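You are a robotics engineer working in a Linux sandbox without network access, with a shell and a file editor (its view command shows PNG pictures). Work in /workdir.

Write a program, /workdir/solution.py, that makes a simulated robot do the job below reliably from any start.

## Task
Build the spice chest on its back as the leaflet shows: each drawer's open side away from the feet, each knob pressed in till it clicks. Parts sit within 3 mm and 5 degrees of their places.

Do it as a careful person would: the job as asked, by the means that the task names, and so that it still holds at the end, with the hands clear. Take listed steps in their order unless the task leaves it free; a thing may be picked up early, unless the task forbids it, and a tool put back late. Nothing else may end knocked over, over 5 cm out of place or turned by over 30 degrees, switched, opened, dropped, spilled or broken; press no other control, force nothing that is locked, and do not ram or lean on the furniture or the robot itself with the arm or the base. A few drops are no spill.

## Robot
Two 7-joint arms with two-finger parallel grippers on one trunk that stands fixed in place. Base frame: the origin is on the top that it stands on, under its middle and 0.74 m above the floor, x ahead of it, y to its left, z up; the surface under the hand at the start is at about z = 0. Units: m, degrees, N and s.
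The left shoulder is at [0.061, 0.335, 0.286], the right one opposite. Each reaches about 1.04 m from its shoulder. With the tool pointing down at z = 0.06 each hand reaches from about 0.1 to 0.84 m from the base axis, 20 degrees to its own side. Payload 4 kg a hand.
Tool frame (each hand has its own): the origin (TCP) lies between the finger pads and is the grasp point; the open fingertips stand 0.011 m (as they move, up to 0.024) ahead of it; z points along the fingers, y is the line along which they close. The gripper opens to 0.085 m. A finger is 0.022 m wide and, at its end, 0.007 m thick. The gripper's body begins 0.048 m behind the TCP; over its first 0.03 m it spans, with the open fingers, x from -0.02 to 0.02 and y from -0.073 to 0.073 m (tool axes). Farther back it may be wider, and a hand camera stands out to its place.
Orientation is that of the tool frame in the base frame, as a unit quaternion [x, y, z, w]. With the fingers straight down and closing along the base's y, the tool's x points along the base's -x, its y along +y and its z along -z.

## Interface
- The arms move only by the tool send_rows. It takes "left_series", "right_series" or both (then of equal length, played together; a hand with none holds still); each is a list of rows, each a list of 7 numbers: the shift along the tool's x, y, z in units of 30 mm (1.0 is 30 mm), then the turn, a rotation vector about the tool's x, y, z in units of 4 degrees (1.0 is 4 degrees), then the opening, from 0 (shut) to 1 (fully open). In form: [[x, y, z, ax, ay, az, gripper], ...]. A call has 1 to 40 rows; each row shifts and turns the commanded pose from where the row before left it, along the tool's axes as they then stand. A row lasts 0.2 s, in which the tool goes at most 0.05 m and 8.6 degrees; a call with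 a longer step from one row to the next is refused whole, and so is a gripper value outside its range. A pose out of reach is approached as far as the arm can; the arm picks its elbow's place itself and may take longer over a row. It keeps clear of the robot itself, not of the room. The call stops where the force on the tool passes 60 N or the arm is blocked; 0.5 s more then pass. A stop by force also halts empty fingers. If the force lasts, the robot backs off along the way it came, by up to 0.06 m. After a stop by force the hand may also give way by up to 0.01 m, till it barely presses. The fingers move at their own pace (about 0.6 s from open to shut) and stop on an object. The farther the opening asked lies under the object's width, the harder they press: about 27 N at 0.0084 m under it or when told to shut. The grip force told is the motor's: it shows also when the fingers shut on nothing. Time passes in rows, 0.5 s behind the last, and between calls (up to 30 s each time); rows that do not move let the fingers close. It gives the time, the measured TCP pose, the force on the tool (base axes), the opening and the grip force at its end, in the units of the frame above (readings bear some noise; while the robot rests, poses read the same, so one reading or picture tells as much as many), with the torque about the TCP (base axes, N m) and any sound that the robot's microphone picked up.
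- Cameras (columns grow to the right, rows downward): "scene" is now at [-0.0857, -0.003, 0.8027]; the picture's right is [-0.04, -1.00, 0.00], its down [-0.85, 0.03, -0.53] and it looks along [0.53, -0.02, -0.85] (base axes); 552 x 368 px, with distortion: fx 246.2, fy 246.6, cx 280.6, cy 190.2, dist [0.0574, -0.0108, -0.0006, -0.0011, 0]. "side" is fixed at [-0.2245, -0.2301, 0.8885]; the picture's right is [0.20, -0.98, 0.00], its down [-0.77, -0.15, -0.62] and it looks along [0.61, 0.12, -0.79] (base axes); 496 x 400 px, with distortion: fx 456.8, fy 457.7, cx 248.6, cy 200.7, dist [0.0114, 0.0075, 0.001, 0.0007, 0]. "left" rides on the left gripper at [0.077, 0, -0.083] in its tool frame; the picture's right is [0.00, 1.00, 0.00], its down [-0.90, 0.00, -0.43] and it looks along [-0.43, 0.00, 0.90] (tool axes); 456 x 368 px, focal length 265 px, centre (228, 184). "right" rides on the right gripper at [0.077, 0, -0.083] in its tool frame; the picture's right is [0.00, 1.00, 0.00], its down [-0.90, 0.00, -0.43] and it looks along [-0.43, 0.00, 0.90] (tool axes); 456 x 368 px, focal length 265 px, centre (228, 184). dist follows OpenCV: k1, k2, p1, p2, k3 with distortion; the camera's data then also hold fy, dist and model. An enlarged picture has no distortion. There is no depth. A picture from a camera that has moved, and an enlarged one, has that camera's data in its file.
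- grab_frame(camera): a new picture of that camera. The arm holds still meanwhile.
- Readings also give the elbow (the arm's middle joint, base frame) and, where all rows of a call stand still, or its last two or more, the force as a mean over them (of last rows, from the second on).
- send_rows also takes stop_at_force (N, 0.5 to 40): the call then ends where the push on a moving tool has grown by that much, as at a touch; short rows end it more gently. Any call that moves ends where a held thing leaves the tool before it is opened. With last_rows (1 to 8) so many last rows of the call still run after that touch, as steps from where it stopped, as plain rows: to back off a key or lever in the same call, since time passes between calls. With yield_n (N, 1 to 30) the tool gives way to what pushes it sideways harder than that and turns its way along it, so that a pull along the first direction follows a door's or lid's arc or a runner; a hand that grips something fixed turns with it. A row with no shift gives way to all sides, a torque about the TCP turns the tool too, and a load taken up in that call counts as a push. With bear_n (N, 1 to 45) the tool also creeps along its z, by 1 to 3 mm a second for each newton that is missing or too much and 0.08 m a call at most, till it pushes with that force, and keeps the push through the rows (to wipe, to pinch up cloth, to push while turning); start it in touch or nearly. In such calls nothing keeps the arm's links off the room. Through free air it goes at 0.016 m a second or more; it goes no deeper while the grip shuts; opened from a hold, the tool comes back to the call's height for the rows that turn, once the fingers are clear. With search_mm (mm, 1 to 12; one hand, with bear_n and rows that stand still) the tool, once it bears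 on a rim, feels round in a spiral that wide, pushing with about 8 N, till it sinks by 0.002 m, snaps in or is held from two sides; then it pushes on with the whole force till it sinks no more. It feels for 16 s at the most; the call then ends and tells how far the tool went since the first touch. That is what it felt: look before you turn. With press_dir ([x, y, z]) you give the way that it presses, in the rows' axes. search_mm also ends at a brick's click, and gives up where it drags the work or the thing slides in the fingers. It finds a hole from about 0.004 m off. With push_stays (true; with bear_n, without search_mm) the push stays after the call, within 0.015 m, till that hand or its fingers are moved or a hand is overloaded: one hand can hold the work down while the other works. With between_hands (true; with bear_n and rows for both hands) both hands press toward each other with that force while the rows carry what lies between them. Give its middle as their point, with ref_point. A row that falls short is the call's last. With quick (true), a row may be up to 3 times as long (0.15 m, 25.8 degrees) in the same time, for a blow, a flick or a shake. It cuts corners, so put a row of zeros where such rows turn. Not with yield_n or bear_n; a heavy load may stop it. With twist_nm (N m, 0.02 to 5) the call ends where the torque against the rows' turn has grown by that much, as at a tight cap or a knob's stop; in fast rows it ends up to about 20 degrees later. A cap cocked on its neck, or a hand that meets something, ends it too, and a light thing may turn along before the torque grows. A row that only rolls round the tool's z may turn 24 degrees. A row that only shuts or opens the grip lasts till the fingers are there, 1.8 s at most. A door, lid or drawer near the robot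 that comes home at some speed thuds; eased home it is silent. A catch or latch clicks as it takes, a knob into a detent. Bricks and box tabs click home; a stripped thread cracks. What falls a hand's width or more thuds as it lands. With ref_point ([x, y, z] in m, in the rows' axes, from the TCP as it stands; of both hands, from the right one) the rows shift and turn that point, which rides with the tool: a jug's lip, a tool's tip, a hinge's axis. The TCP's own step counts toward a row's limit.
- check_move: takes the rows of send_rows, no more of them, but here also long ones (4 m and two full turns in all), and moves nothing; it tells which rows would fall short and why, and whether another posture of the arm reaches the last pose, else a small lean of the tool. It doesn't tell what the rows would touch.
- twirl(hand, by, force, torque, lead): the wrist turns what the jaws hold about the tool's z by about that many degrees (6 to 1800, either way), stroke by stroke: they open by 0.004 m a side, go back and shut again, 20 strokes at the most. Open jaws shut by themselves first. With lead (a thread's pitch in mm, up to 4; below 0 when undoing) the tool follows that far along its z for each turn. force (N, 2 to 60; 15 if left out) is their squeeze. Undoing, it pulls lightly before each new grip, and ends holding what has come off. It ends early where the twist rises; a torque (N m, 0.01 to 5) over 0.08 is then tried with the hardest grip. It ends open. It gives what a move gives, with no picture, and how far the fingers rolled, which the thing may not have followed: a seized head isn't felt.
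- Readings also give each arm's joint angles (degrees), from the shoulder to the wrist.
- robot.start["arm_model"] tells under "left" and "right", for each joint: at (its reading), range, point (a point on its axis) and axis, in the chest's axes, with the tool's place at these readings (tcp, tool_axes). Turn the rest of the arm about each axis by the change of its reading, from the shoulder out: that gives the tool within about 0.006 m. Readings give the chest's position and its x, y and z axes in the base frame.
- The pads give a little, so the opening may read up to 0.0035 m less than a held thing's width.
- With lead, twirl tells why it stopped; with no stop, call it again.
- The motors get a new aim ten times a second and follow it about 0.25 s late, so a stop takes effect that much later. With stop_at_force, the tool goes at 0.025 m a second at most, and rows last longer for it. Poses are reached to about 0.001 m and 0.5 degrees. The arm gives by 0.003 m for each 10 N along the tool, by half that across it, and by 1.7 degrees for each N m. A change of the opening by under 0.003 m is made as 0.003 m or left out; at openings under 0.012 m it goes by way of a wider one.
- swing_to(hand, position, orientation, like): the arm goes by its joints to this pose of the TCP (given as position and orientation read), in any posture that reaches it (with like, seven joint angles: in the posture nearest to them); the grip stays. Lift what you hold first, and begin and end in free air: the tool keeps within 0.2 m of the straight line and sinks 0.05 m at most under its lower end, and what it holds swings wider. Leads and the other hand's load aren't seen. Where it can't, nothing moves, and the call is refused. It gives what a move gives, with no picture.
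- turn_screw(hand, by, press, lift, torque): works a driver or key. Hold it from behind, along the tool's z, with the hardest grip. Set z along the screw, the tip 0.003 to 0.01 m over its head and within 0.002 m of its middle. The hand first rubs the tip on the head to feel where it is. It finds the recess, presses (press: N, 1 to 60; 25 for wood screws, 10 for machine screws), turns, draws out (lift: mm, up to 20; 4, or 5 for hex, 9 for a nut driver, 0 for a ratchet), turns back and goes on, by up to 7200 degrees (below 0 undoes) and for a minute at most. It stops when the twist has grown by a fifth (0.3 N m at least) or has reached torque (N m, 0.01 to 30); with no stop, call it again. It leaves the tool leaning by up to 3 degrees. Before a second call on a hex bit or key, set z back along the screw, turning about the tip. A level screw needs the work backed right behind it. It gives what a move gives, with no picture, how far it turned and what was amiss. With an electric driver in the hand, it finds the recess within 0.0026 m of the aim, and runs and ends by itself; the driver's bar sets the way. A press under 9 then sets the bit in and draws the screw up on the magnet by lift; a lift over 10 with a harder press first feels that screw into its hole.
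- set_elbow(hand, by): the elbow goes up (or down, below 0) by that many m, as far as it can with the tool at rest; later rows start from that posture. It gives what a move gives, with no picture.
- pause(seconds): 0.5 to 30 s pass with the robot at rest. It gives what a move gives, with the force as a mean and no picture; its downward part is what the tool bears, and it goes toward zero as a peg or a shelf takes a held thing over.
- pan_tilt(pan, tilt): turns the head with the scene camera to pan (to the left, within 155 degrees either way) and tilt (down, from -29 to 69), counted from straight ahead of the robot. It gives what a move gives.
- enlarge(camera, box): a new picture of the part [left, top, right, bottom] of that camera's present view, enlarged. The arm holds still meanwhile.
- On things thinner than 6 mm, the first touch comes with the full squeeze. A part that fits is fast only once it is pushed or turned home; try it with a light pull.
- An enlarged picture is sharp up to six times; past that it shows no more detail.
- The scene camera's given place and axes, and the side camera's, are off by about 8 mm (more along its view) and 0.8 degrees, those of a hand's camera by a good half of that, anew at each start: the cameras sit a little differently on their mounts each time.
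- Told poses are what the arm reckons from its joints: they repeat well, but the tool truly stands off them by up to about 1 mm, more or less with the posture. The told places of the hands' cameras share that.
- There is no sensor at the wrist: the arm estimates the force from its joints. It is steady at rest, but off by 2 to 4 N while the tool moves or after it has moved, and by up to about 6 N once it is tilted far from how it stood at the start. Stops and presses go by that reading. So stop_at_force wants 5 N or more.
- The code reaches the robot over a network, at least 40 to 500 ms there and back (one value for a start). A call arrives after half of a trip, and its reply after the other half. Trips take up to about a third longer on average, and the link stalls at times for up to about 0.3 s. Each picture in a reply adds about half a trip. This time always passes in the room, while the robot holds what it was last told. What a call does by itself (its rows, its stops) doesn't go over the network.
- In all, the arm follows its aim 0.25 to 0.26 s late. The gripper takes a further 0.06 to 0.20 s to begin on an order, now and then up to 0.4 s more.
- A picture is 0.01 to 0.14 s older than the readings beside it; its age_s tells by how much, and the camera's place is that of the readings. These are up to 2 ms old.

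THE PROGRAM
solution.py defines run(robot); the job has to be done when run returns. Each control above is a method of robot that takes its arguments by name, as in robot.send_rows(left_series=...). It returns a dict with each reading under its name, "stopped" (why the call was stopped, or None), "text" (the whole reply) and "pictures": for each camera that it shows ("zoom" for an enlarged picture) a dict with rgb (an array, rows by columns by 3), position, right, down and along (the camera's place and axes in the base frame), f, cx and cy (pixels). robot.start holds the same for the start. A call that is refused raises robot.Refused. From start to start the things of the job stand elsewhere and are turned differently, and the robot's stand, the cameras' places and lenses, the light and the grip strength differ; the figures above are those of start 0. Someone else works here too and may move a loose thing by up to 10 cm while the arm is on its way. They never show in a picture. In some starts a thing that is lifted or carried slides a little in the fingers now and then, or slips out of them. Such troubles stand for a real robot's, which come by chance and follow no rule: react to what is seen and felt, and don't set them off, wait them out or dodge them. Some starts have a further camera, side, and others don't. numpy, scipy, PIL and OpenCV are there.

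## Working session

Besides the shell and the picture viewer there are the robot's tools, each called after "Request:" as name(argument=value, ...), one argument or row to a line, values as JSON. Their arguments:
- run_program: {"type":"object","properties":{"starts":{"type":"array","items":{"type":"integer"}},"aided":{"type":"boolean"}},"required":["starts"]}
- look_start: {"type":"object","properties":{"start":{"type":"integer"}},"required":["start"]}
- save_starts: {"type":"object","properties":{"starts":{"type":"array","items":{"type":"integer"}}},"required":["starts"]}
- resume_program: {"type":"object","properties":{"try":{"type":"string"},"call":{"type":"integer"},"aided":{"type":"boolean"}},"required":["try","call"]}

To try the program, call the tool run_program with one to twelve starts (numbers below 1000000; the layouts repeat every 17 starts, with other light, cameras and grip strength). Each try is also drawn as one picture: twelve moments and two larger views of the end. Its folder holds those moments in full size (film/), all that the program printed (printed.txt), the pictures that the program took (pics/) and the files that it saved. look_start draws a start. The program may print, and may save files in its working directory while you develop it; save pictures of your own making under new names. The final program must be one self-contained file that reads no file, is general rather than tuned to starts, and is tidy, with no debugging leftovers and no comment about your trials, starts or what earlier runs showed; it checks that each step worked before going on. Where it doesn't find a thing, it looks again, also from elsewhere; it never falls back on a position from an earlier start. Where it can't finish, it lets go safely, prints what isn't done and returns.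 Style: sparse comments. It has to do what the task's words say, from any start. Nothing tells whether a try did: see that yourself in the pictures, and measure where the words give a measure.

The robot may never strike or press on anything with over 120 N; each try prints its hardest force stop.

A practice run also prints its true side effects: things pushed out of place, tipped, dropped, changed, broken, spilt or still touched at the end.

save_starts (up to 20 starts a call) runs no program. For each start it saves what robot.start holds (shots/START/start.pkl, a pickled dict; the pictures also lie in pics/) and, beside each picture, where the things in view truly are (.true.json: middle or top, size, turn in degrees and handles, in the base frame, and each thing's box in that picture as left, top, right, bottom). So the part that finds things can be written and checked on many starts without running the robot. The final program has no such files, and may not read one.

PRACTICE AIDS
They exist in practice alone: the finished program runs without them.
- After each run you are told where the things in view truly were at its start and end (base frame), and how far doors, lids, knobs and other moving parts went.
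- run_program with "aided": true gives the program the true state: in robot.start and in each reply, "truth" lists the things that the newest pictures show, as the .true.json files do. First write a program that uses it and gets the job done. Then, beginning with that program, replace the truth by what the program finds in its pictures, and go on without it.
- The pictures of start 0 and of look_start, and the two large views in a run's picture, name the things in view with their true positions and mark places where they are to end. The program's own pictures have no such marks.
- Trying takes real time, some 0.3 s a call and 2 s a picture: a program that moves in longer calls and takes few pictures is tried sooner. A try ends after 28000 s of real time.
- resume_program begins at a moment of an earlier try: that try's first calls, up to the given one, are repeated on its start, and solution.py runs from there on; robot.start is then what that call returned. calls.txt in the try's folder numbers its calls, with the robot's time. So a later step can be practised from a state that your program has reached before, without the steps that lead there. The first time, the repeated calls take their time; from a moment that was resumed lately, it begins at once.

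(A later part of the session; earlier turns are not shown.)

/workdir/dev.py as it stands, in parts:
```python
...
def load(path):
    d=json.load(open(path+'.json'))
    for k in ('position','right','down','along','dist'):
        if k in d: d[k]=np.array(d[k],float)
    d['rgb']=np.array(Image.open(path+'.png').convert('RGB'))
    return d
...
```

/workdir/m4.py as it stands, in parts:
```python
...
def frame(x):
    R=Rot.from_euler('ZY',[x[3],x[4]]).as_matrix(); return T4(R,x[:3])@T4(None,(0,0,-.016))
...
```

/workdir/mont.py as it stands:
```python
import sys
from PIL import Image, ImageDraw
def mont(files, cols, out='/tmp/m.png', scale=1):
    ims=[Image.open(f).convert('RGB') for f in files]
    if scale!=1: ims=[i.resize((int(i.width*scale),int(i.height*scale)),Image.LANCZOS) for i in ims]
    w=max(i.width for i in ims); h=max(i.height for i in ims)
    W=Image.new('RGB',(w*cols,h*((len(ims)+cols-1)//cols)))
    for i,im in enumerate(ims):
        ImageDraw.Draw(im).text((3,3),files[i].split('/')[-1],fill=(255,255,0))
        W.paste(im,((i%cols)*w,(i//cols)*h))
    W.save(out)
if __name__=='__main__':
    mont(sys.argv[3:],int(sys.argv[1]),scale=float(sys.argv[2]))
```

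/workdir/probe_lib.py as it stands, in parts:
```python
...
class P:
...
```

```bash
cd /workdir; cat > kin.py <<'E'
import numpy as np, pickle, re
from scipy.spatial.transform import Rotation as Rot
st=pickle.load(open('shots/7/start.pkl','rb'))
class Arm:
    def __init__(s,h):
        m=st['arm_model'][h]; c=np.array(st['chest position']); s.q0=np.radians(m['at']); s.P=np.array(m['point'])+c; s.A=np.array(m['axis']); s.A/=np.linalg.norm(s.A,axis=1)[:,None]
        s.p=np.array(m['tcp'])+c; s.R=np.array(m['tool_axes']).T; s.lim=np.radians(m['range'])
    def fk(s,q):
        R=np.eye(3); t=np.zeros(3); P=[];A=[]
        for i in range(7):
            p=R@s.P[i]+t; a=R@s.A[i]; P.append(p); A.append(a)
            D=Rot.from_rotvec(a*(q[i]-s.q0[i])).as_matrix(); R=D@R; t=D@(t-p)+p
        p=R@s.p+t; P=np.array(P);A=np.array(A)
        return p,R@s.R,np.vstack([np.cross(A,p-P).T,A.T]),P
    def follow(s,q,p1,R1,W=np.ones(7),n=30):
        p0,R0,_,_=s.fk(q); rv=Rot.from_matrix(R1@R0.T).as_rotvec()
        for k in range(1,n+1):
            pt=p0+(p1-p0)*k/n; Rt=Rot.from_rotvec(rv*k/n).as_matrix()@R0
            for it in range(2):
                p,R,J,_=s.fk(q); e=np.r_[pt-p,Rot.from_matrix(Rt@R.T).as_rotvec()]
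                q=q+W*(J.T@np.linalg.solve((J*W)@J.T+1e-5*np.eye(6),e))
        return q
if __name__=='__main__':
    arms={h:Arm(h) for h in ('left','right')}
    np.set_printoptions(precision=1,suppress=True,linewidth=200)
    for run in ('004',):
        last={h:np.radians(st[h+'_joint angles']) for h in arms}
        for l in open(f'runs/{run}_start7/printed.txt'):
            m=re.match(r'(left|right) (\[.*?\]) (\[.*?\])',l)
            if not m: continue
            h=m[1]; q=np.radians(eval(m[3])); a=arms[h]; p,R,J,_=a.fk(q)
            q2=a.follow(last[h],p,R)
            print(h[0],'fkerr',((p-eval(m[2]))*1000),np.degrees(q),'min-norm diff',np.degrees(q-q2))
            last[h]=q
E
python3 kin.py; grep -n "set_elbow\|swing" runs/006_start7/calls.txt; tail -5 runs/006_start7/calls.txt; sed -n 51,52p runs/006_start7/printed.txt | cut -c1-900
```

```text
r fkerr [ 0.3 -0.6 -0.2] [ -98.2   29.8 -114.1  112.8   27.3   81.3  156.5] min-norm diff [-33.2  38.  -73.2  -0.4  33.    8.2 -49.5]
l fkerr [ 0.3 -0.3 -0.1] [ 23.6  41.5 -34.   70.2   1.9  89.1 126.3] min-norm diff [-0.3  0.2 -0.8 -0.   0.4  0.  -0.4]
l fkerr [ 0.3 -0.2 -0.2] [ 35.6  21.2 -33.5  93.2  12.2  69.3 108.2] min-norm diff [-0.2  0.  -0.2 -0.   0.1  0.  -0.1]
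l fkerr [ 0.  -0.4 -0.3] [ 32.2  22.4 -25.4  89.8  -0.2  68.1  79.4] min-norm diff [-0.3  0.1 -0.5 -0.   0.2 -0.  -0.2]
l fkerr [ 0.   0.4 -0.3] [ 19.2   9.9 -21.5 115.5 -23.5  41.1  66. ] min-norm diff [-0.6  0.1 -0.7 -0.   0.2 -0.1 -0.2]
l fkerr [ 0.3  0.  -0.6] [62.1 15.6  8.3 97.4 -1.  57.2 -8.9] min-norm diff [14.  -0.6 18.2  0.5 -6.5 -0.2  6.1]
l fkerr [ 0.2 -0.8 -0.1] [109.1  17.7  42.7 108.4  15.1  50.1 -77.5] min-norm diff [18.4  2.4 24.1  0.6 -9.3 -2.7  9.6]
l fkerr [-0.3  0.3 -0.5] [ 68.2  25.3  27.3  85.3 -12.1  72.7 -39.5] min-norm diff [-4.2 -0.9 -6.8 -0.2  3.1 -0.7 -2.8]
l fkerr [ 0.3 -0.   0.2] [ 50.6   3.5  13.1 107.7 -24.8  55.1  64. ] min-norm diff [-2.5  0.  -2.7 -0.1  0.2 -0.1 -0.2]
l fkerr [ 0.5  0.5 -0.6] [ 42.8  35.1   3.9  61.9 -18.2 102.9 139.8] min-norm diff [ 1.  -0.   2.   0.1 -0.9  0.2  0.7]
l fkerr [ 0.1 -0.7 -0.2] [ 51.5  31.6  -3.4  73.2  -0.5  89.9 170.6] min-norm diff [ 0.4 -0.   0.7  0.  -0.3  0.   0.3]
l fkerr [-0.4 -0.7 -0.1] [ 43.2  37.2   4.1  71.1 -18.   91.6 143.3] min-norm diff [-0.1  0.  -0.3 -0.   0.1 -0.  -0.1]
l fkerr [-0.3  0.1 -0.5] [ 35.6  -3.8   7.1 111.7   0.3  72.2 151.5] min-norm diff [-3.1  0.1 -2.8 -0.1 -0.2 -0.   0.3]
l fkerr [-0.1 -0.4  0.3] [ 35.6  -4.1   6.9 111.9   0.5  71.7 151.2] min-norm diff [-0.1  0.  -0.1 -0.  -0.  -0.   0. ]
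l fkerr [-0.3 -0.2 -0.4] [ 35.7  -3.6   6.8 111.4   0.7  72.5 150.5] min-norm diff [ 0. -0.  0.  0.  0.  0. -0.]
l fkerr [ 0.2 -0.3 -0.1] [ 18.7  30.6  -3.8 138.4 -12.8  35.3 170.1] min-norm diff [-6.8  0.2 -8.9 -0.3  6.1 -1.3 -7.5]
l fkerr [-0.1  0.  -0. ] [  3.8  28.3 -32.7 144.9  15.9  25.8 137.6] min-norm diff [-21.    4.1 -27.6  -0.7  26.6   0.5 -31. ]
l fkerr [-0.4 -0.6 -0.1] [ -1.8  -7.7  -6.9 114.9  -1.4  72.9 175.7] min-norm diff [29.3  0.8 24.4  0.6  3.6 -0.3 -6.1]
r fkerr [ 0.5  0.  -0. ] [-94.   35.5 -98.3 139.1  50.2  47.5 149.7] min-norm diff [ 0.2  0.4 -0.3  0.   0.4  0.4 -0.5]
r fkerr [-0.3 -0.2 -0.1] [-46.9  48.5 -66.8 104.1  37.5  85.4 153. ] min-norm diff [ 0.3 -0.6  0.9  0.  -0.5 -0.5  0.7]
r fkerr [-0.1 -0.  -0.2] [-49.9  46.1 -66.9 102.1  33.8  86.3 150.6] min-norm diff [ 0.  -0.   0.1  0.  -0.  -0.   0.1]
r fkerr [-0.2 -0.1 -0.2] [-20.2  10.5 -52.2 139.8  50.3  34.3  76.9] min-norm diff [ 4.7 -1.6  6.   0.1 -2.2 -1.8  2.6]
r fkerr [0.1 0.3 0.3] [-56.   25.3 -85.7 100.6  25.9  78.4 145. ] min-norm diff [ -6.3  10.9 -18.9  -0.1  12.1   4.6 -14.3]
r fkerr [ 0.1 -0.7 -0.2] [-56.8  33.2 -75.2 113.2  43.1  54.6 142.3] min-norm diff [-0.   0.1 -0.1 -0.   0.1  0.  -0.1]
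r fkerr [ 0.  -0.1  0.1] [ -85.7   22.6 -115.5  113.8   20.9   77.3  143.4] min-norm diff [-0.6 -0.4 -0.   0.  -0.4 -0.2  0.6]
l fkerr [ 0.2 -0.3 -0.2] [ 19.2  11.9 -25.6 105.6   6.2  63.8 132.5] min-norm diff [ 0.1 -0.   0.2  0.  -0.  -0.   0. ]
r fkerr [-0.5 -0.3 -0.3] [ -42.4   87.  -148.5  119.3   54.7   74.2  175.3] min-norm diff [ 14.7  10.5 -15.6   0.3  15.3  16.8 -19.1]
l fkerr [ 0.  -0.4  0. ] [ 28.3  10.7 -13.8 106.2   2.5  63.3  47.4] min-norm diff [-0.8  0.1 -1.  -0.   0.2  0.  -0.2]
l fkerr [-0.3 -0.2 -0.3] [ 28.5  10.4 -13.8 106.4   2.7  63.3  46.5] min-norm diff [-0.  0. -0. -0.  0.  0. -0.]
l fkerr [-0.2 -0.3 -0.3] [ 28.5  10.6 -13.7 106.4   2.7  63.1  46.6] min-norm diff [ 0.1 -0.   0.1  0.  -0.  -0.   0. ]
l fkerr [-0.4 -0.1 -0.3] [ 28.7  10.9 -13.8 105.9   2.9  63.9  46.6] min-norm diff [-0.  0. -0. -0.  0.  0. -0.]
l fkerr [ 0.2 -0.   0.1] [ 28.6  11.  -13.8 105.7   3.   63.9  46.7] min-norm diff [-0.   0.  -0.1 -0.   0.   0.  -0. ]
52:52 69.1 s swing_to
53:53 74.1 s set_elbow
49 60.8 s check_move
50 61.1 s check_move
51 61.5 s check_move
52 69.1 s swing_to
53 74.1 s set_elbow
{'stopped': None, 'text': "left hand would fall short: row 1 (row 1: the arm would meet the robot's body; short by 0.111 m and 0.0 degrees; no clear posture reaches the last pose from here)", 'left hand would fall short': "row 1 (row 1: the arm would meet the robot's body; short by 0.111 m and 0.0 degrees; no clear posture reaches the last pose from here)", 'truth': [{'name': 'spice chest carcass', 'centre': [0.314, -0.033, 0.047], 'size': [0.208, 0.203, 0.094], 'yaw': -96.0, 'tilt': 0, 'foot_top_z': [0.0, 0.094]}, {'name': 'single groove shelf', 'centre': [0.343, 0.199, 0.046], 'size': [0.173, 0.008, 0.08], 'yaw': -80.0, 'tilt': 0, 'foot_top_z': [0.006, 0.086]}, {'name': 'double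 groove shelf', 'centre': [0.384, 0.207, 0.046], 'size': [0.173, 0.008, 0.08], 'yaw': -80.0, 'tilt': 0, 'foot_top_z': [0.006, 0.086]}, {'name': 'wide divider', 'centre': [0.293, 0.237, 0.046], 'size': [0.048, 0.0
{'stopped': None, 'text': 'clock: 69.1\nleft_position: [0.35, 0.3, 0.3003]\nleft_orientation: [1.0, -0.001, 0.0, 0.001]\nleft_force: [1.1, -0.5, -1.1]\nleft_torque: [0.05, 0.27, -0.01]\nleft_opening: 0.0\nleft_finger_force: 26.0\nleft_joint angles: [2.0, -0.9, -3.5, 108.8, -0.1, 72.1, -5.4]\nleft_elbow: [0.053, 0.336, 0.7068]\nright_position: [0.4123, -0.203, 0.3734]\nright_orientation: [0.0, 1.0, 0.001, 0.001]\nright_force: [0.3, 0.3, -0.2]\nright_torque: [-0.01, 0.05, 0.01]\nright_opening: 0.0851\nright_finger_force: 0.1\nright_joint angles: [-26.5, 16.5, -62.1, 83.9, 14.6, 88.2, 145.0]\nright_elbow: [0.1582, -0.389, 0.6908]\nchest position: [0.0, -0.0002, 0.2856]\nchest axes: [[1.0, 0.0, 0.0], [0.0, 1.0, 0.0], [0.0, 0.0, 1.0]]\nhead pan, tilt: [-3.0, 62.6]', 'clock': 69.1, 'left_position': [0.35, 0.3, 0.3003], 'left_orientation': [1.0, -0.001, 0.0, 0.001], 'left_force': [1.1, -0.5, -1
```

```bash
mkdir -p /workdir/src; cd /workdir; df -h . | tail -1; python3 -c "import cv2; print(cv2.createLineSegmentDetector())"
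cat > src/a_geom.py <<'E'
"""Builds the spice chest: shelves, dividers, drawers and knobs, in the leaflet's order."""
import itertools

import cv2
import numpy as np
from scipy.spatial.transform import Rotation

norm = np.linalg.norm


class Trouble(Exception):
    """A step did not work out."""


# ---------------------------------------------------------------- poses

def rigid(R=np.eye(3), t=(0, 0, 0)):
    T = np.eye(4)
    T[:3, :3], T[:3, 3] = R, t
    return T


def shift(x=0.0, y=0.0, z=0.0):
    return rigid(t=(x, y, z))


def twist(v):
    return rigid(cv2.Rodrigues(np.array(v[3:], float))[0], v[:3])


def untwist(T):
    return np.r_[T[:3, 3], Rotation.from_matrix(T[:3, :3]).as_rotvec()]


def spin(axis, degrees):
    return twist(np.eye(6)[3 + 'xyz'.index(axis)] * np.radians(degrees))


def flat(x, y, yaw=0.0, z=0.0):
    return shift(x, y, z) @ spin('z', yaw)


def inv(T):
    return rigid(T[:3, :3].T, -T[:3, :3].T @ T[:3, 3])


def apply(T, X):
    return np.asarray(X, float) @ T[:3, :3].T + T[:3, 3]


def unit(v):
    return v / np.maximum(norm(v, axis=-1, keepdims=True), 1e-12)


def heading(v):
    return float(np.degrees(np.arctan2(v[1], v[0])))


def gap(A, B):
    v = untwist(inv(A) @ B)
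    return norm(v[:3]), np.degrees(norm(v[3:]))


def blend(A, B, share):
    return A @ twist(untwist(inv(A) @ B) * share)


def line(A, B, step=0.015, turn=5.0):
    distance, angle = gap(A, B)
    n = int(np.ceil(max(distance / step, angle / turn, 1)))
    return [blend(A, B, (i + 1) / n) for i in range(n)]


def raised(T, height):
    return shift(z=height) @ T


def facing(yaw, pitch=0.0, roll=0.0):
    """Fingers down; a positive pitch swings them forward and the hand camera low."""
    return spin('z', yaw) @ spin('x', roll) @ spin('y', 180 - pitch)


class Box:
    def __init__(self, T, half):
        self.T, self.half = T, np.array(half, float)

    @staticmethod
    def between(low, high):
        low, high = np.array(low, float), np.array(high, float)
        return Box(shift(*(low + high) / 2), abs(high - low) / 2)

    def moved(self, T):
        return Box(T @ self.T, self.half)

    def corners(self, grow=0.0):
        return apply(self.T, np.array(list(itertools.product((-1, 1), repeat=3))) * (self.half + grow))

    def distance(self, X):
        d = abs(apply(inv(self.T), X)) - self.half
        return norm(np.maximum(d, 0), axis=-1) + np.minimum(d.max(-1), 0)

    def hides(self, eye, X, grow=-0.0003):
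        eye = apply(inv(self.T), eye)
        d = apply(inv(self.T), X) - eye
        d[abs(d) < 1e-9] = 1e-9
        a, b = (-self.half - grow - eye) / d, (self.half + grow - eye) / d
        enter, leave = np.minimum(a, b).max(-1), np.maximum(a, b).min(-1)
        return (enter < leave) & (enter < 1) & (leave > 0)

E
cat > src/b_shapes.py <<'E'

# ---------------------------------------------------------------- the kit
# A part's frame: origin under its middle, x along it, y toward its open or grooved side.

DEPTH = 0.080
FLOOR = 0.006
RIM = FLOOR + DEPTH
HOLE_RADIUS = 0.0041


def chain(*points):
    return list(zip(points[:-1], points[1:]))


def mirrored(segments):
    return segments + [tuple((-x, y, z) for x, y, z in ends) for ends in segments]


def rectangle(a, b, z):
    return chain((-a, -b, z), (a, -b, z), (a, b, z), (-a, b, z), (-a, -b, z))


def posts(a, b, low, high):
    return [((x, y, low), (x, y, high)) for x in (-a, a) for y in (-b, b)]


class Shape:
    """Solid boxes for collisions and sight lines, and sampled edges for fitting to pictures."""

    def __init__(self, name, colour, boxes, segments, step=0.003, holes=()):
        self.name, self.colour, self.boxes, self.holes = name, colour, boxes, holes
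        corners = np.concatenate([box.corners() for box in boxes])
        self.bounds = Box.between(corners.min(0), corners.max(0))
        self.half = self.bounds.half
        points, tangents = [], []
        for a, b in np.array(segments, float):
            n = max(4, int(norm(b - a) / step))
            points.append(a + np.linspace(0.1, 0.9, n)[:, None] * (b - a))
            tangents.append(np.tile(unit(b - a), (n, 1)))
        angle = np.linspace(0, 2 * np.pi, 20, endpoint=False)
        ring = np.stack([np.cos(angle), np.sin(angle), 0 * angle], 1)
        for x in holes:
            points.append(ring * HOLE_RADIUS + (x, 0, DEPTH))
            tangents.append(np.cross((0, 0, 1), ring))
        self.points, self.tangents = np.concatenate(points), np.concatenate(tangents)

    def edges(self, eye):
        seen = ~np.any([box.hides(eye, self.points, -0.0012) for box in self.boxes], axis=0)
        return self.points[seen], self.tangents[seen]

    def skin(self, step=0.025):
        axes = [np.linspace(-h, h, int(2 * h / step) + 2) for h in self.half]
        grid = np.array(list(itertools.product(*axes)))
        return apply(self.bounds.T, grid[(abs(grid) > self.half - 1e-9).any(1)])


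class Turned(Shape):
    """The knob: origin in the middle of the head, z from the peg to the head."""
    PROFILE = np.array([(-25, 0), (-25, 2.6), (-23.5, 3.85), (-16, 3.85), (-16, 7), (-14.5, 7), (-11.8, 5),
                        (-7.5, 5), (-5, 9.3), (-3, 10), (3, 10), (5.7, 8.4), (7, 4), (7, 0)]) / 1000

    def __init__(self):
        self.name, self.colour, self.holes = 'knob', 'brown', ()
        self.boxes = [Box.between((-0.009, -0.009, -0.006), (0.009, 0.009, 0.007)),
                      Box.between((-0.005, -0.005, -0.025), (0.005, 0.005, -0.006))]
        self.bounds = Box.between((-0.01, -0.01, -0.025), (0.01, 0.01, 0.007))
        self.half = self.bounds.half

    def inside(self, X):
        height, radius = self.PROFILE.T
        return np.hypot(X[..., 0], X[..., 1]) < np.interp(X[..., 2], height + 1e-7 * np.arange(len(height)), radius)

    def edges(self, eye):
        points, tangents = [], []
        for (z0, r0), (z1, r1) in chain(*self.PROFILE):
            if r1 > 0:
                angle = np.linspace(0, 2 * np.pi, int(r1 * 9000), endpoint=False)
                ring = np.stack([np.cos(angle), np.sin(angle), 0 * angle], 1)
                points.append(ring * r1 + (0, 0, z1))
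                tangents.append(np.cross((0, 0, 1), ring))
            cosine = (r0 + (r0 - r1) / max(z1 - z0, 1e-9) * (z0 - eye[2])) / max(np.hypot(*eye[:2]), 1e-6)
            if z1 > z0 and abs(cosine) < 1:
                for angle in np.arctan2(eye[1], eye[0]) + np.arccos(cosine) * np.array([-1, 1]):
                    a, b = (np.array([r * np.cos(angle), r * np.sin(angle), z]) for z, r in ((z0, r0), (z1, r1)))
                    n = max(2, int(norm(b - a) / 0.0007))
                    points.append(a + np.linspace(0.2, 0.8, n)[:, None] * (b - a))
                    tangents.append(np.tile(unit(b - a), (n, 1)))
        points, tangents = np.concatenate(points), np.concatenate(tangents)
        rays = unit(points - eye)
        across = unit(np.cross(rays, tangents))
        along = rays[:, None] * np.linspace(-0.025, 0.025, 81)[:, None]
        free = [~self.inside((points + side * 0.0001 * across)[:, None] + along).any(1) for side in (-1, 1)]
        outline = free[0] != free[1]
        return points[outline], tangents[outline]


def board(name, length, notches=()):
    a, b, top = length / 2, 0.004, DEPTH - 0.0015
    spans = [(0.006, a - 0.002)] if notches else [(0, a - 0.002)]
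    segments = [((x0, y, top), (x1, y, top)) for x0, x1 in spans for y in (-b, b)]
    segments += [((a, -0.003, top), (a, 0.003, top))] + [((a, y, 0.03), (a, y, top)) for y in (-b, b)]
    shape = Shape(name, 'red', [Box.between((-a, -b, 0), (a, b, DEPTH))], mirrored(segments))
    shape.notches = notches
    return shape


def drawer(name, length, height, holes):
    a, b, top = length / 2, height / 2, DEPTH - 0.001
    return Shape(name, 'pale', [Box.between((-a, -b, 0), (a, b, DEPTH))],
                 rectangle(a, b, top) + posts(a, b, 0.008, top), holes=holes)


def slab(name, a, b, height):
    return Shape(name, 'green', [Box.between((-a, -b, 0), (a, b, height))], rectangle(a, b, height - 0.0005))


def carcass():
    a, outer, low, high, crown, plinth = 0.0828, 0.0949, -0.0693, 0.0784, 0.094, 0.0895
    walls = [((a, -0.0814, 0), (outer, 0.09, RIM)), ((-outer, -0.0814, 0), (-a, 0.09, RIM)),
             ((-outer, -0.0814, 0), (outer, low, RIM)), ((-outer, high, 0), (outer, 0.09, RIM)),
             ((-outer, -0.0814, 0), (outer, 0.09, FLOOR)), ((-0.102, 0.092, 0), (0.102, 0.1014, crown)),
             ((-0.099, -0.0894, 0), (0.099, -0.0814, plinth)), ((0.063, -0.1014, 0), (0.097, -0.0894, plinth)),
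             ((-0.097, -0.1014, 0), (-0.063, -0.0894, plinth))]
    segments = chain((0, low, RIM), (a, low, RIM), (a, -0.019, RIM))
    segments += chain((a, 0.044, RIM), (a, high, RIM), (0.005, high, RIM))
    segments += chain((0, -0.0894, plinth), (0.058, -0.0894, plinth), (0.065, -0.1014, plinth),
                      (0.096, -0.1014, plinth), (0.0991, -0.0894, plinth))
    segments += [((a, -0.008, RIM), (a, 0.033, RIM)), ((0, -0.0894, 0), (0.058, -0.0894, 0))]
    segments += [((outer, -0.08, z), (outer, 0.088, z)) for z in (0, RIM)]
    segments += [((0, 0.1014, z), (0.104, 0.1014, z)) for z in (0, crown)]
    return Shape('carcass', 'red', [Box.between(*wall) for wall in walls], mirrored(segments), step=0.004)


def easel():
    """The leaflet on its stand: origin in the middle of its lower edge, leaning back toward +x."""
    lean, length, a = spin('y', -60), 0.297, 0.21
    sheet = Box.between((0, -a, -0.004), (length, a, 0)).moved(lean)
    outline = chain(*apply(lean, [(0, -a, 0), (0, a, 0), (length, a, 0), (length, -a, 0), (0, -a, 0)]))
    return Shape('leaflet', None, [sheet, Box.between((0, -a, 0), (0.16, a, 0.004))], outline, step=0.012)


CARCASS, EASEL, KNOB = carcass(), easel(), Turned()
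RACK, BLOCK = slab('rack', 0.0915, 0.057, 0.02), slab('knob block', 0.07, 0.033, 0.02)
SINGLE_SHELF = board('single groove shelf', 0.173, (1,))
DOUBLE_SHELF = board('double groove shelf', 0.173, (-1, 1))
WIDE_DIVIDER, NARROW_DIVIDER = board('wide divider', 0.048), board('narrow divider', 0.040)
LONG_DRAWER = drawer('long drawer', 0.1646, 0.051, (-0.0433, 0.0433))
DEEP_DRAWER = drawer('deep drawer', 0.078, 0.043, (0,))
SHALLOW_DRAWER = drawer('shallow drawer', 0.078, 0.035, (0,))
BOARDS = (SINGLE_SHELF, DOUBLE_SHELF, WIDE_DIVIDER, NARROW_DIVIDER)
DRAWERS = (LONG_DRAWER, DEEP_DRAWER, SHALLOW_DRAWER)

# The leaflet's steps: each part and its place in the carcass, whose feet lie toward -y.
STEPS = [(SINGLE_SHELF, flat(0, -0.0134, 0, FLOOR)), (DOUBLE_SHELF, flat(0, 0.0385, 0, FLOOR)),
         (WIDE_DIVIDER, flat(0, 0.0126, 90, FLOOR)), (NARROW_DIVIDER, flat(0, 0.0607, 90, FLOOR)),
         (LONG_DRAWER, flat(0, -0.0434, 0, FLOOR)),
         (DEEP_DRAWER, flat(-0.0434, 0.0126, 0, FLOOR)), (DEEP_DRAWER, flat(0.0434, 0.0126, 0, FLOOR)),
         (SHALLOW_DRAWER, flat(-0.0434, 0.0605, 0, FLOOR)), (SHALLOW_DRAWER, flat(0.0434, 0.0605, 0, FLOOR))]


class Thing:
    def __init__(self, shape, T):
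        self.shape, self.T = shape, T
        self.seat = None
        self.known = False

    @property
    def middle(self):
        return (self.T @ self.shape.bounds.T)[:3, 3]

    def boxes(self):
        return [box.moved(self.T) for box in self.shape.boxes]

E
cat > src/c_arm.py <<'E'

# ---------------------------------------------------------------- the arms

FULL_OPENING = 0.085
CAMERA = rigid(np.array([[0, 1, 0], [-0.9018, 0, -0.4322], [-0.4322, 0, 0.9018]]).T, (0.077, 0, -0.083))
MAST = np.array([(-0.012 - 0.09 * z, 0, z, 0.045) for z in np.arange(0.03, 0.9, 0.05)])
BODY_SPHERES = [(0, -0.015, -0.07, 0.024), (0, 0.015, -0.07, 0.024), (0, 0, -0.115, 0.043), (0, 0, -0.16, 0.042),
                (0, 0, -0.2, 0.042), (0, 0, -0.25, 0.046), (0, 0, -0.305, 0.052), (-0.042, 0, -0.1, 0.024),
                (0.082, 0, -0.098, 0.022), (0.055, 0, -0.112, 0.012), (0.06, -0.028, -0.152, 0.026),
                (0.06, 0.028, -0.152, 0.026)]


def fingertip(opening):
    """How far the fingertips stand ahead of the TCP."""
    return np.sqrt(0.0571 ** 2 - (opening / 2 - 0.0055) ** 2) - 0.0328


def hand_spheres(opening):
    """Rows of x, y, z, radius and the wanted room, in the tool frame."""
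    tip, y = fingertip(opening), opening / 2
    finger = [(x, y + 0.0035, tip - back, 0.0035, 0.002) for x in (-0.008, 0.008) for back in (0.003, 0.013, 0.025)]
    finger += [(0, y + 0.0035, tip - 0.003, 0.0035, 0.002), (0, y + 0.0065, tip - 0.014, 0.007, 0.002),
               (0, y + 0.0065, tip - 0.028, 0.008, 0.002), (0, y + 0.008, tip - 0.049, 0.016, 0.003),
               (0, y + 0.02, tip - 0.057, 0.014, 0.003), (0, y / 2 + 0.036, -0.056, 0.016, 0.004),
               (0, 0.056, -0.076, 0.017, 0.004)]
    finger = np.array(finger)
    return np.vstack([finger, finger * (1, -1, 1, 1, 1), np.c_[BODY_SPHERES, np.full(len(BODY_SPHERES), 0.008)]])


def finger_boxes(opening):
    tip, y = fingertip(opening), opening / 2
    parts = [((-0.0115, y, tip - 0.038), (0.0115, y + 0.014, tip + 0.001)),
             ((-0.02, y - 0.002, -0.055), (0.02, y + 0.032, tip - 0.037)),
             ((-0.02, min(y, 0.02), -0.062), (0.02, 0.075, tip - 0.055))]
    return [Box.between(np.multiply(a, (1, s, 1)), np.multiply(b, (1, s, 1))) for a, b in parts for s in (-1, 1)]


class Arm:
    """One arm's kinematics, for many postures at a time, and its present state."""

    def __init__(self, name, start):
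        self.name, self.side = name, 1 if name == 'left' else -1
        model = start['arm_model'][name]
        chest = rigid(np.array(start['chest axes']).T, start['chest position'])
        self.zero = np.radians(model['at'])
        self.limits = np.radians(np.array(model['range']) + (6, -6))
        self.limits[3] = np.radians((14, 142))
        self.pivots = apply(chest, model['point'])
        self.axes = unit(np.array(model['axis']) @ chest[:3, :3].T)
        self.rest = chest @ rigid(Rotation.from_matrix(np.array(model['tool_axes']).T).as_matrix(), model['tcp'])
        self.twists = np.zeros((7, 4, 4))
        for X, axis, pivot in zip(self.twists, self.axes, self.pivots):
            X[:3, :3], X[:3, 3] = np.cross(np.eye(3), axis), np.cross(pivot, axis)
        self.base = self.pivots[0] * (1, 1, 0)
        self.column = np.array([(*self.base[:2], z, 0.048) for z in np.arange(0.02, 0.33, 0.03)])
        self.read(start)
        self.aim, self.grip, self.load = self.T, self.opening, None

    def read(self, reply):
        self.T = rigid(Rotation.from_quat(reply[self.name + '_orientation']).as_matrix(), reply[self.name + '_position'])
        self.q = np.radians(reply[self.name + '_joint angles'])
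        self.opening = reply[self.name + '_opening']
        self.force = np.array(reply[self.name + '_force'])

    def forward(self, Q):
        G = np.tile(np.eye(4), (len(Q), 1, 1))
        pivots, axes = [], []
        for X, axis, pivot, angle in zip(self.twists, self.axes, self.pivots, (Q - self.zero).T[:, :, None, None]):
            pivots.append(G[:, :3, :3] @ pivot + G[:, :3, 3])
            axes.append(G[:, :3, :3] @ axis)
            G = G @ (np.eye(4) + np.sin(angle) * X + (1 - np.cos(angle)) * (X @ X))
        return G @ self.rest, np.stack(pivots, 1), np.stack(axes, 1)

    def solve(self, targets, swivel=0.0):
        """Elbow-up postures for the targets with joint 3 at swivel, and which of them are usable."""
        targets = np.array(targets)
        wrist = targets[:, :3, 3] - 0.31 * targets[:, :3, 2] - self.base
        Q = np.tile([0, 0.4, swivel, 1.6, 0, 1.2, 0], (len(targets), 1))
        Q[:, 0] = np.arctan2(wrist[:, 1], wrist[:, 0]) * self.axes[0, 2] + 0.6 * swivel
        T, _, axes = self.forward(Q)
        x, want = T[:, :3, 0], targets[:, :3, 0]
        Q[:, 6] = np.arctan2((np.cross(x, want) * axes[:, 6]).sum(1), (x * want).sum(1))
        for _ in range(22):
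            T, pivots, axes = self.forward(Q)
            turn = Rotation.from_matrix(targets[:, :3, :3] @ T[:, :3, :3].transpose(0, 2, 1)).as_rotvec()
            error = np.c_[targets[:, :3, 3] - T[:, :3, 3], 0.3 * turn]
            if abs(error).max() < 1e-4:
                break
            J = np.concatenate([np.cross(axes, T[:, None, :3, 3] - pivots), 0.3 * axes], 2)
            J[:, 2] = 0
            step = (J @ np.linalg.solve(J.transpose(0, 2, 1) @ J + 1e-4 * np.eye(6), error[..., None]))[..., 0]
            Q += step / np.maximum(abs(step).max(1, keepdims=True) / 0.4, 1)
        Q = (Q + np.pi) % (2 * np.pi) - np.pi
        within = ((Q > self.limits[:, 0]) & (Q < self.limits[:, 1])).all(1)
        return Q, within & (abs(error).max(1) < 5e-4) & (Q[:, 5] > np.radians(14))

    def links(self, pivots):
        """Spheres along the upper arm and the forearm."""
        share = np.linspace(0.15, 1, 7)[:, None]
        spans = [pivots[:, a, None] * (1 - share) + pivots[:, b, None] * share for a, b in ((1, 3), (3, 5))]
        return np.concatenate(spans, 1), np.r_[np.full(7, 0.058), np.linspace(0.052, 0.044, 7)]

    def spheres(self, with_hand=True):
        centres, radii = self.links(self.forward(self.q[None])[1])
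        parts = [self.column, np.c_[centres[0], radii]]
        if with_hand:
            hand = hand_spheres(self.opening)
            parts.append(np.c_[apply(self.T, hand[:, :3]), hand[:, 3]])
        return np.vstack(parts)

    def room(self, Q, opening, boxes, others, load=None):
        """For each posture, the least distance to anything beyond the room wanted; below 0 is too close."""
        T, pivots, _ = self.forward(Q)
        hand = hand_spheres(opening)
        fingers = len(hand) - len(BODY_SPHERES)
        if load is not None:
            hand = np.vstack([hand, np.c_[load, np.tile((0, 0.012), (len(load), 1))]])
        links, radii = self.links(pivots)
        on_hand = np.einsum('nij,mj->nmi', T[:, :3, :3], hand[:, :3]) + T[:, None, :3, 3]
        X = np.concatenate([on_hand, links], 1)
        size = np.r_[hand[:, 3] + hand[:, 4], radii + 0.02]
        least = (X[..., 2] - size)[:, fingers:].min(1)
        low, high = X.min((0, 1)) - 0.1, X.max((0, 1)) + 0.1
        for box in boxes:
            corners = box.corners()
            if (corners.min(0) < high).all() and (corners.max(0) > low).all():
                least = np.minimum(least, (box.distance(X) - size).min(1))
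        for spheres, count, extra in ((np.vstack([others, MAST]), len(size), 0.012), (self.column, len(hand), 0.008)):
            squares = (X[:, :count] ** 2).sum(2)[..., None] + (spheres[:, :3] ** 2).sum(1)
            d = np.sqrt(np.maximum(squares - 2 * X[:, :count] @ spheres[:, :3].T, 0))
            least = np.minimum(least, (d - spheres[:, 3] - size[:count, None] - extra).min((1, 2)))
        d = norm(on_hand[:, :, None] - links[:, None, :5], axis=3) - radii[:5] - size[:len(hand), None]
        return np.minimum(least, d.min((1, 2)))

E
cat > src/d_vision.py <<'E'

# ---------------------------------------------------------------- pictures

ON_TABLE = (0.01, 0.01, 0.0002, 0.001, 0.001, 0.2)
AREA = (-0.02, -0.66, 1.02, 0.8)


class Camera:
    def __init__(self, name):
        self.name = name
        self.mount = np.eye(4)
        self.doubt = np.repeat((0.008, 0.014) if name == 'scene' else (0.005, 0.008), 3)
        self.tints = []


class View:
    """A picture with its camera's pose, and a mask of where the robot does not stand in the way."""

    def __init__(self, picture, camera, spheres, opening=None):
        self.camera, self.rgb = camera, picture['rgb']
        axes = np.array([picture['right'], picture['down'], picture['along']], float).T
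        self.told = rigid(Rotation.from_matrix(axes).as_matrix(), picture['position'])
        self.f, self.centre = picture['f'], np.array([picture['cx'], picture['cy']]) - 0.5
        self.size = np.array(self.rgb.shape[1::-1])
        self.image = cv2.GaussianBlur(self.rgb.astype(np.float32), (0, 0), 0.7)
        self.tool = self.told @ inv(CAMERA)
        self.fingers = [] if opening is None else [box.moved(self.tool) for box in finger_boxes(opening)]
        self.open = np.ones(self.rgb.shape[:2], np.uint8)
        for x, y, z, radius in np.c_[apply(inv(self.T), spheres[:, :3]), spheres[:, 3]]:
            if z > radius + 0.01 and np.hypot(x, y) < 3 * z:
                u, v = np.array([x, y]) / z * self.f + self.centre
                cv2.circle(self.open, (int(u), int(v)), int(self.f * radius * 1.15 * norm((x, y, z)) / z ** 2), 0, -1)

    @property
    def T(self):
        return self.told @ self.camera.mount

    def project(self, X):
        X = apply(inv(self.T), X)
        return X[..., :2] / np.maximum(X[..., 2:], 0.005) * self.f + self.centre

    def onto(self, pixels, z):
        """Where the pixels' rays meet the level z."""
        rays = np.c_[(np.array(pixels, float) - self.centre) / self.f, np.ones(len(pixels))] @ self.T[:3, :3].T
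        return self.T[:3, 3] + rays * ((z - self.T[2, 3]) / np.minimum(rays[:, 2:], -0.02))

    def sample(self, image, pixels, outside=0.0):
        pixels = np.clip(pixels, -9, 9999).astype(np.float32)
        return cv2.remap(image, pixels[..., 0], pixels[..., 1], cv2.INTER_LINEAR, borderValue=outside)

    def sees(self, X, boxes=()):
        pixels = self.project(X)
        seen = ((pixels > 3) & (pixels < self.size - 4)).all(1) & (self.sample(self.open, pixels[None])[0] > 0)
        for box in list(boxes) + self.fingers:
            seen &= ~box.hides(self.T[:3, 3], X)
        return seen

    def mask(self, boxes=(), grow=0.003):
        mask = self.open.copy()
        for box in list(boxes) + self.fingers:
            corners = box.corners(grow)
            if apply(inv(self.T), corners)[:, 2].min() > 0.01:
                cv2.fillConvexPoly(mask, cv2.convexHull(self.project(corners).round().astype(np.int32)), 0)
        return mask

    def chroma(self):
        light = np.log(self.image + 4)
        return light[..., 0] - light[..., 1], light[..., 1] - light[..., 2], light[..., 1]

    def learn_tint(self):
        """The bare top's colour, as the commonest pale tint in the working area."""
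        grid = np.stack(np.meshgrid(np.arange(0.05, 0.7, 0.008), np.arange(-0.4, 0.55, 0.008), 0), -1).reshape(-1, 3)
        pixels = self.project(grid[self.sees(grid)])
        if len(pixels) > 300:
            tints = np.stack([self.sample(channel, pixels[None])[0] for channel in self.chroma()[:2]], 1)
            tints = tints[norm(tints, axis=1) < 0.3]
            tint = np.median(tints, axis=0)
            for radius in (0.08, 0.05, 0.04):
                tint = np.median(tints[norm(tints - tint, axis=1) < radius], axis=0)
            self.camera.tints.append(tint)

    def colour(self, name):
        red, yellow, light = self.chroma()
        tint = np.median(self.camera.tints, axis=0)
        red, yellow = red - tint[0], yellow - tint[1]
        grey = (abs(red) < 0.09) & (abs(yellow) < 0.08)
        level = np.median(light[grey]) if grey.mean() > 0.05 else np.median(light)
        glare = (self.image[..., 1] > 242) & (light > level + 0.2)
        if name == 'bare':
            return grey & ~glare
        if name == 'green':
            return red < -0.12
        if name == 'red':
            return (red > 0.38) & (red > 0.8 * yellow)
        if name == 'brown':
            return (red > 0.17) & (red + yellow > 0.3) & (red > 0.75 * yellow)
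        return ((yellow > 0.09) & (red > -0.04) & (red < 0.02 + yellow) & (red < 0.5)) | glare

    def find_edges(self, pixels, normals, reach):
        """Offsets along the normals to the best edge within reach, and that edge's contrast."""
        steps = np.arange(-reach - 1, reach + 1.01, 0.5)
        along = normals[:, ::-1] * (-1, 1)
        probes = pixels[:, None] + steps[:, None] * normals[:, None]
        profile = sum(self.sample(self.image, np.clip(probes + side * along[:, None], 0, self.size - 1))
                      for side in (-1.5, 0, 1.5)) / 3
        slope = norm(profile[:, 2:] - profile[:, :-2], axis=2)
        peak = (slope[:, 1:-1] >= slope[:, 2:]) & (slope[:, 1:-1] >= slope[:, :-2])
        merit = peak * np.sqrt(slope[:, 1:-1]) * np.exp(-0.8 * (steps[2:-2] / reach) ** 2)
        best, rows = merit.argmax(1), np.arange(len(slope))
        a, b, c = (slope[rows, best + k] for k in range(3))
        return steps[best + 2] + 0.25 * (a - c) / np.minimum(a - 2 * b + c, -1e-6), b * (merit.max(1) > 0)


def observe(shape, T, view, boxes, reach):
    """Pairs the shape's visible edge points with edges in the picture."""
    points, tangents = shape.edges(apply(inv(T), view.T[:3, 3]))
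    if len(points):
        seen = view.sees(apply(T, points), boxes)
        points, tangents = points[seen], tangents[seen]
    if len(points) < 5:
        return None
    pixels = view.project(apply(T, points))
    along = view.project(apply(T, points + 1e-4 * tangents)) - pixels
    scale = view.f / apply(inv(view.T) @ T, points)[:, 2]
    normals = unit(along)[:, ::-1] * (-1, 1)
    offset, contrast = view.find_edges(pixels, normals, np.clip(np.ceil(reach * np.median(scale)), 2, 40))
    usable = norm(along, axis=1) > 0.25e-4 * scale
    return points[usable], (pixels + offset[:, None] * normals)[usable], normals[usable], contrast[usable] > 3.5


def fit(shape, T, views, boxes=(), reach=0.004, doubt=ON_TABLE, calibrate=()):
    """Moves the shape (and the cameras to calibrate) till its edges lie on the pictures'.

    Returns the pose and the share of its visible edge points that found an edge."""
    prior, share = T, 0.0
    weights = 1 / np.concatenate([doubt] + [camera.doubt for camera in calibrate]) ** 2
    for factor in (1, 1, 0.7, 0.45, 0.3, 0.2, 0.1):
        pairs = [(view, observe(shape, T, view, boxes, reach * factor)) for view in views]
        pairs = [(view, found) for view, found in pairs if found and found[3].sum() > 3]
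        if not pairs:
            return T, 0.0
        for _ in range(3):
            errors, rows = [], []
            for view, (points, targets, normals, found) in pairs:
                points, targets, normals = points[found], targets[found], normals[found]
                relative = inv(view.T) @ T
                X = apply(relative, points)
                errors.append(((X[:, :2] / X[:, 2:] * view.f + view.centre - targets) * normals).sum(1))
                g = view.f / X[:, 2:] * np.c_[normals, -(normals * X[:, :2]).sum(1) / X[:, 2]]
                local = g @ relative[:3, :3]
                rows.append(np.hstack([local, np.cross(points, local)] + [
                    np.c_[g, np.cross(X, g)] * -float(camera is view.camera) for camera in calibrate]))
            error, J = np.concatenate(errors), np.vstack(rows)
            spread = max(0.4, 2 * np.median(abs(error)))
            weight = 1 / (1 + (error / spread) ** 2) ** 2 / (2 * spread) ** 2
            offset = np.concatenate([untwist(inv(prior) @ T)] + [untwist(camera.mount) for camera in calibrate])
            step = -np.linalg.solve(J.T @ (J * weight[:, None]) + np.diag(weights),
                                    J.T @ (weight * error) + weights * offset).reshape(-1, 6)
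            T = T @ twist(step[0])
            for camera, change in zip(calibrate, step[1:]):
                camera.mount = camera.mount @ twist(change)
        slack = np.concatenate([np.full(len(e), max(0.8, 0.0003 * view.f / norm(view.T[:3, 3] - T[:3, 3])))
                                for e, (view, _) in zip(errors, pairs)])
        share = (abs(error) < slack).sum() / sum(len(found[0]) for _, found in pairs)
    return T, share


class Plan:
    """A grid over the top on which the views vote for what stands where."""

    def __init__(self, area=AREA, cell=0.003):
        self.cell, self.corner = cell, np.array(area[:2])
        self.xy = np.stack(np.meshgrid(np.arange(area[0], area[2], cell), np.arange(area[1], area[3], cell)), -1)

    def votes(self, views, colour, heights, boxes=(), grow=0.003):
        """1 where all views show the colour at all the heights, down to -1; 0 where nothing is seen."""
        yes, seen = 0, 0
        for view in views:
            mask = view.mask(boxes, grow)
            signs = (np.where(view.colour(colour), 1, -1) * mask.astype(int)).astype(np.float32)
            layers = np.array([view.sample(signs, view.project(np.dstack([self.xy, np.full(self.xy.shape[:2], z)])))
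                               for z in heights])
            against, weight = (layers < -0.5).any(0), (abs(layers) > 0.5).mean(0)
            seen = seen + np.where(against, 1, weight)
            yes = yes + weight * ~against
        agreed = np.clip((yes / np.maximum(seen, 1e-6) - 0.6) / 0.3, -1, 1)
        return (agreed * np.minimum(seen, 1)).astype(np.float32)

    def matches(self, votes, a, b, least, ring=0.009, turn=3.0):
        """Rectangles of half sizes a and b that are filled and stand free: (score, pose), best first."""
        n = int(np.hypot(a + ring, b + ring) / self.cell) + 1
        rows, columns = np.nonzero(votes > 0.3)
        if not len(rows):
            return []
        window = np.s_[max(rows.min() - n, 0):rows.max() + n, max(columns.min() - n, 0):columns.max() + n]
        votes, xy = votes[window], self.xy[window]
        u, v = np.meshgrid(*[np.arange(-n, n + 1) * self.cell] * 2)
        best, yaws = np.full(votes.shape, -9.0), np.zeros(votes.shape)
        for yaw in np.arange(0, 180, turn):
            c, s = np.cos(np.radians(yaw)), np.sin(np.radians(yaw))
            out = np.maximum(abs(c * u + s * v) - a, abs(c * v - s * u) - b)
            inner = np.clip(0.5 - out / self.cell, 0, 1)
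            outer = np.clip(0.5 - (out - ring) / self.cell, 0, 1) - inner
            kernel = (inner / inner.sum() - outer / outer.sum()) / 2
            score = cv2.filter2D(votes, -1, kernel.astype(np.float32), borderType=cv2.BORDER_CONSTANT)
            yaws[score > best] = yaw
            best = np.maximum(best, score)
        found = []
        while best.max() > least and len(found) < 12:
            peak = np.unravel_index(best.argmax(), best.shape)
            found.append((float(best[peak]), flat(*xy[peak], yaws[peak])))
            best[Box(found[-1][1], (a, b, 1)).distance(np.dstack([xy, 0 * best])) < 0.01] = -9
        return found


def find_carcass(views):
    plan = Plan(cell=0.004)
    fits = []
    for _, T in plan.matches(plan.votes(views, 'red', (0.01, 0.08)), 0.095, 0.095, 0.5, ring=0.016)[:2]:
        for yaw in (0, 90, 180, 270):
            fits.append(fit(CARCASS, T @ spin('z', yaw) @ shift(y=-0.002), views, reach=0.012,
                            doubt=(0.01, 0.01, 0.008, 0.015, 0.015, 0.1)))
    return max(fits, key=lambda found: found[1], default=(None, 0.0))


def find_easel(views):
    """Tries each long straight line as the leaflet's upper or lower edge."""
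    top = EASEL.points[EASEL.points[:, 2].argmax()]
    guesses = []
    for view in views[:1]:
        grey = cv2.cvtColor(view.rgb, cv2.COLOR_RGB2GRAY)
        for ends in cv2.createLineSegmentDetector().detect(grey)[0].reshape(-1, 2, 2):
            for back, z in ((0, 0), (top[0], top[2])):
                a, b = view.onto(ends, z)
                if 0.09 < norm(b - a) < 0.46 and norm(a[:2]) < 1.2 and a[0] > 0:
                    spare = max(0.21 - norm(b - a) / 2, 0) + 0.006
                    guesses += [flat(*(a + b)[:2] / 2, heading(b - a) + turn) @ shift(-back, slide)
                                for turn in (-90, 90) for slide in np.arange(-spare, spare, 0.006)]
    if not guesses:
        return None, 0.0
    guesses = np.array(guesses)
    X, ahead = (np.einsum('nij,mj->nmi', guesses[:, :3, :3], P) + guesses[:, None, :3, 3]
                for P in (EASEL.points[::2], (EASEL.points + 0.001 * EASEL.tangents)[::2]))
    pixels = view.project(X)
    normals = unit(view.project(ahead) - pixels)[..., ::-1] * (-1, 1)
    step = [view.sample(view.image, pixels + side * 2 * normals) for side in (-1, 1)]
    scores = (np.minimum(norm(step[0] - step[1], axis=2), 40) * (view.sample(view.open, pixels) > 0)).mean(1)
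    fits = [fit(EASEL, T, views, reach=0.012, doubt=(0.02, 0.02, 0.005, 0.01, 0.01, 0.1))
            for T in guesses[np.argsort(-scores)[:12]]]
    return max(fits, key=lambda found: found[1])

E
cat > build.sh <<'E'
#!/bin/bash
# usage: build.sh [tail file]
cd /workdir; cat src/[a-h]_*.py > core.py; cat core.py $1 > solution.py
E
chmod +x build.sh; ./build.sh
cat > t_scene.py <<'E'
from core import *
import pickle,json,time
from PIL import Image
for s in range(17):
    st=pickle.load(open(f'shots/{s}/start.pkl','rb')); p=dict(st['pictures']['scene'])
    K=np.array([[p['f'],0,p['cx']-.5],[0,p['fy'],p['cy']-.5],[0,0,1]]); K2=K.copy(); K2[1,1]=p['f']
    p['rgb']=cv2.undistort(p['rgb'],K,p['dist'],None,K2)
    arms=[Arm(n,st) for n in ('left','right')]
    v=View(p,Camera('scene'),np.vstack([a.spheres() for a in arms]+[MAST])); v.learn_tint()
    t=time.time(); T,q=find_carcass([v]); tr=json.load(open(f'shots/{s}/pics/000_scene.true.json'))['things'][0]
    t1=time.time(); E,qe=find_easel([v])
    print(s,v.camera.tints[0].round(2),((T[:3,3]-tr['centre'])[:2]*1000).round(0),round(heading(T[:3,0])-tr['yaw'],1),round(q,2),'easel',E[:3,3].round(3),round(heading(E[:3,0])),round(qe,2),round(t1-t,1),round(time.time()-t1,1))
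    im=(p['rgb']*(.6+.4*v.open[...,None])).astype(np.uint8)
    for sh,TT in ((CARCASS,T),(EASEL,E)):
        for u in v.project(apply(TT,sh.points)): cv2.circle(im,tuple(u.round().astype(int)),1,(0,0,255),-1)
    Image.fromarray(im).save(f'/tmp/s{s}.png')
E
python3 t_scene.py; python3 mont.py 3 0.9 /tmp/s{0,2,3,6,8,11}.png
```

```text
/dev/vda        252G  1.5G   80G   2% /
< cv2.LineSegmentDetector 0x7f363335cc10>
numpy/_core/fromnumeric.py:3860: RuntimeWarning: Mean of empty slice.
  return _methods._mean(a, axis=axis, dtype=dtype,
numpy/_core/_methods.py:144: RuntimeWarning: invalid value encountered in scalar divide
  ret = ret.dtype.type(ret / rcount)
Traceback (most recent call last):
  File "/workdir/t_scene.py", line 10, in <module>
    t=time.time(); T,q=find_carcass([v]); tr=json.load(open(f'shots/{s}/pics/000_scene.true.json'))['things'][0]
                       ~~~~~~~~~~~~^^^^^
  File "/workdir/core.py", line 635, in find_carcass
    for _, T in plan.matches(plan.votes(views, 'red', (0.01, 0.08)), 0.095, 0.095, 0.5, ring=0.016)[:2]:
                             ~~~~~~~~~~^^^^^^^^^^^^^^^^^^^^^^^^^^^^
  File "/workdir/core.py", line 596, in votes
    signs = (np.where(view.colour(colour), 1, -1) * mask.astype(int)).astype(np.float32)
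                      ~~~~~~~~~~~^^^^^^^^
  File "/workdir/core.py", line 501, in colour
    red, yellow = red - tint[0], yellow - tint[1]
                        ~~~~^^^
IndexError: invalid index to scalar variable.
Traceback (most recent call last):
  File "/workdir/mont.py", line 13, in <module>
    mont(sys.argv[3:],int(sys.argv[1]),scale=float(sys.argv[2]))
    ~~~~^^^^^^^^^^^^^^^^^^^^^^^^^^^^^^^^^^^^^^^^^^^^^^^^^^^^^^^^
  File "/workdir/mont.py", line 4, in mont
    ims=[Image.open(f).convert('RGB') for f in files]
         ~~~~~~~~~~^^^
FileNotFoundError: [Errno 2] No such file or directory: '/tmp/s0.png'
```

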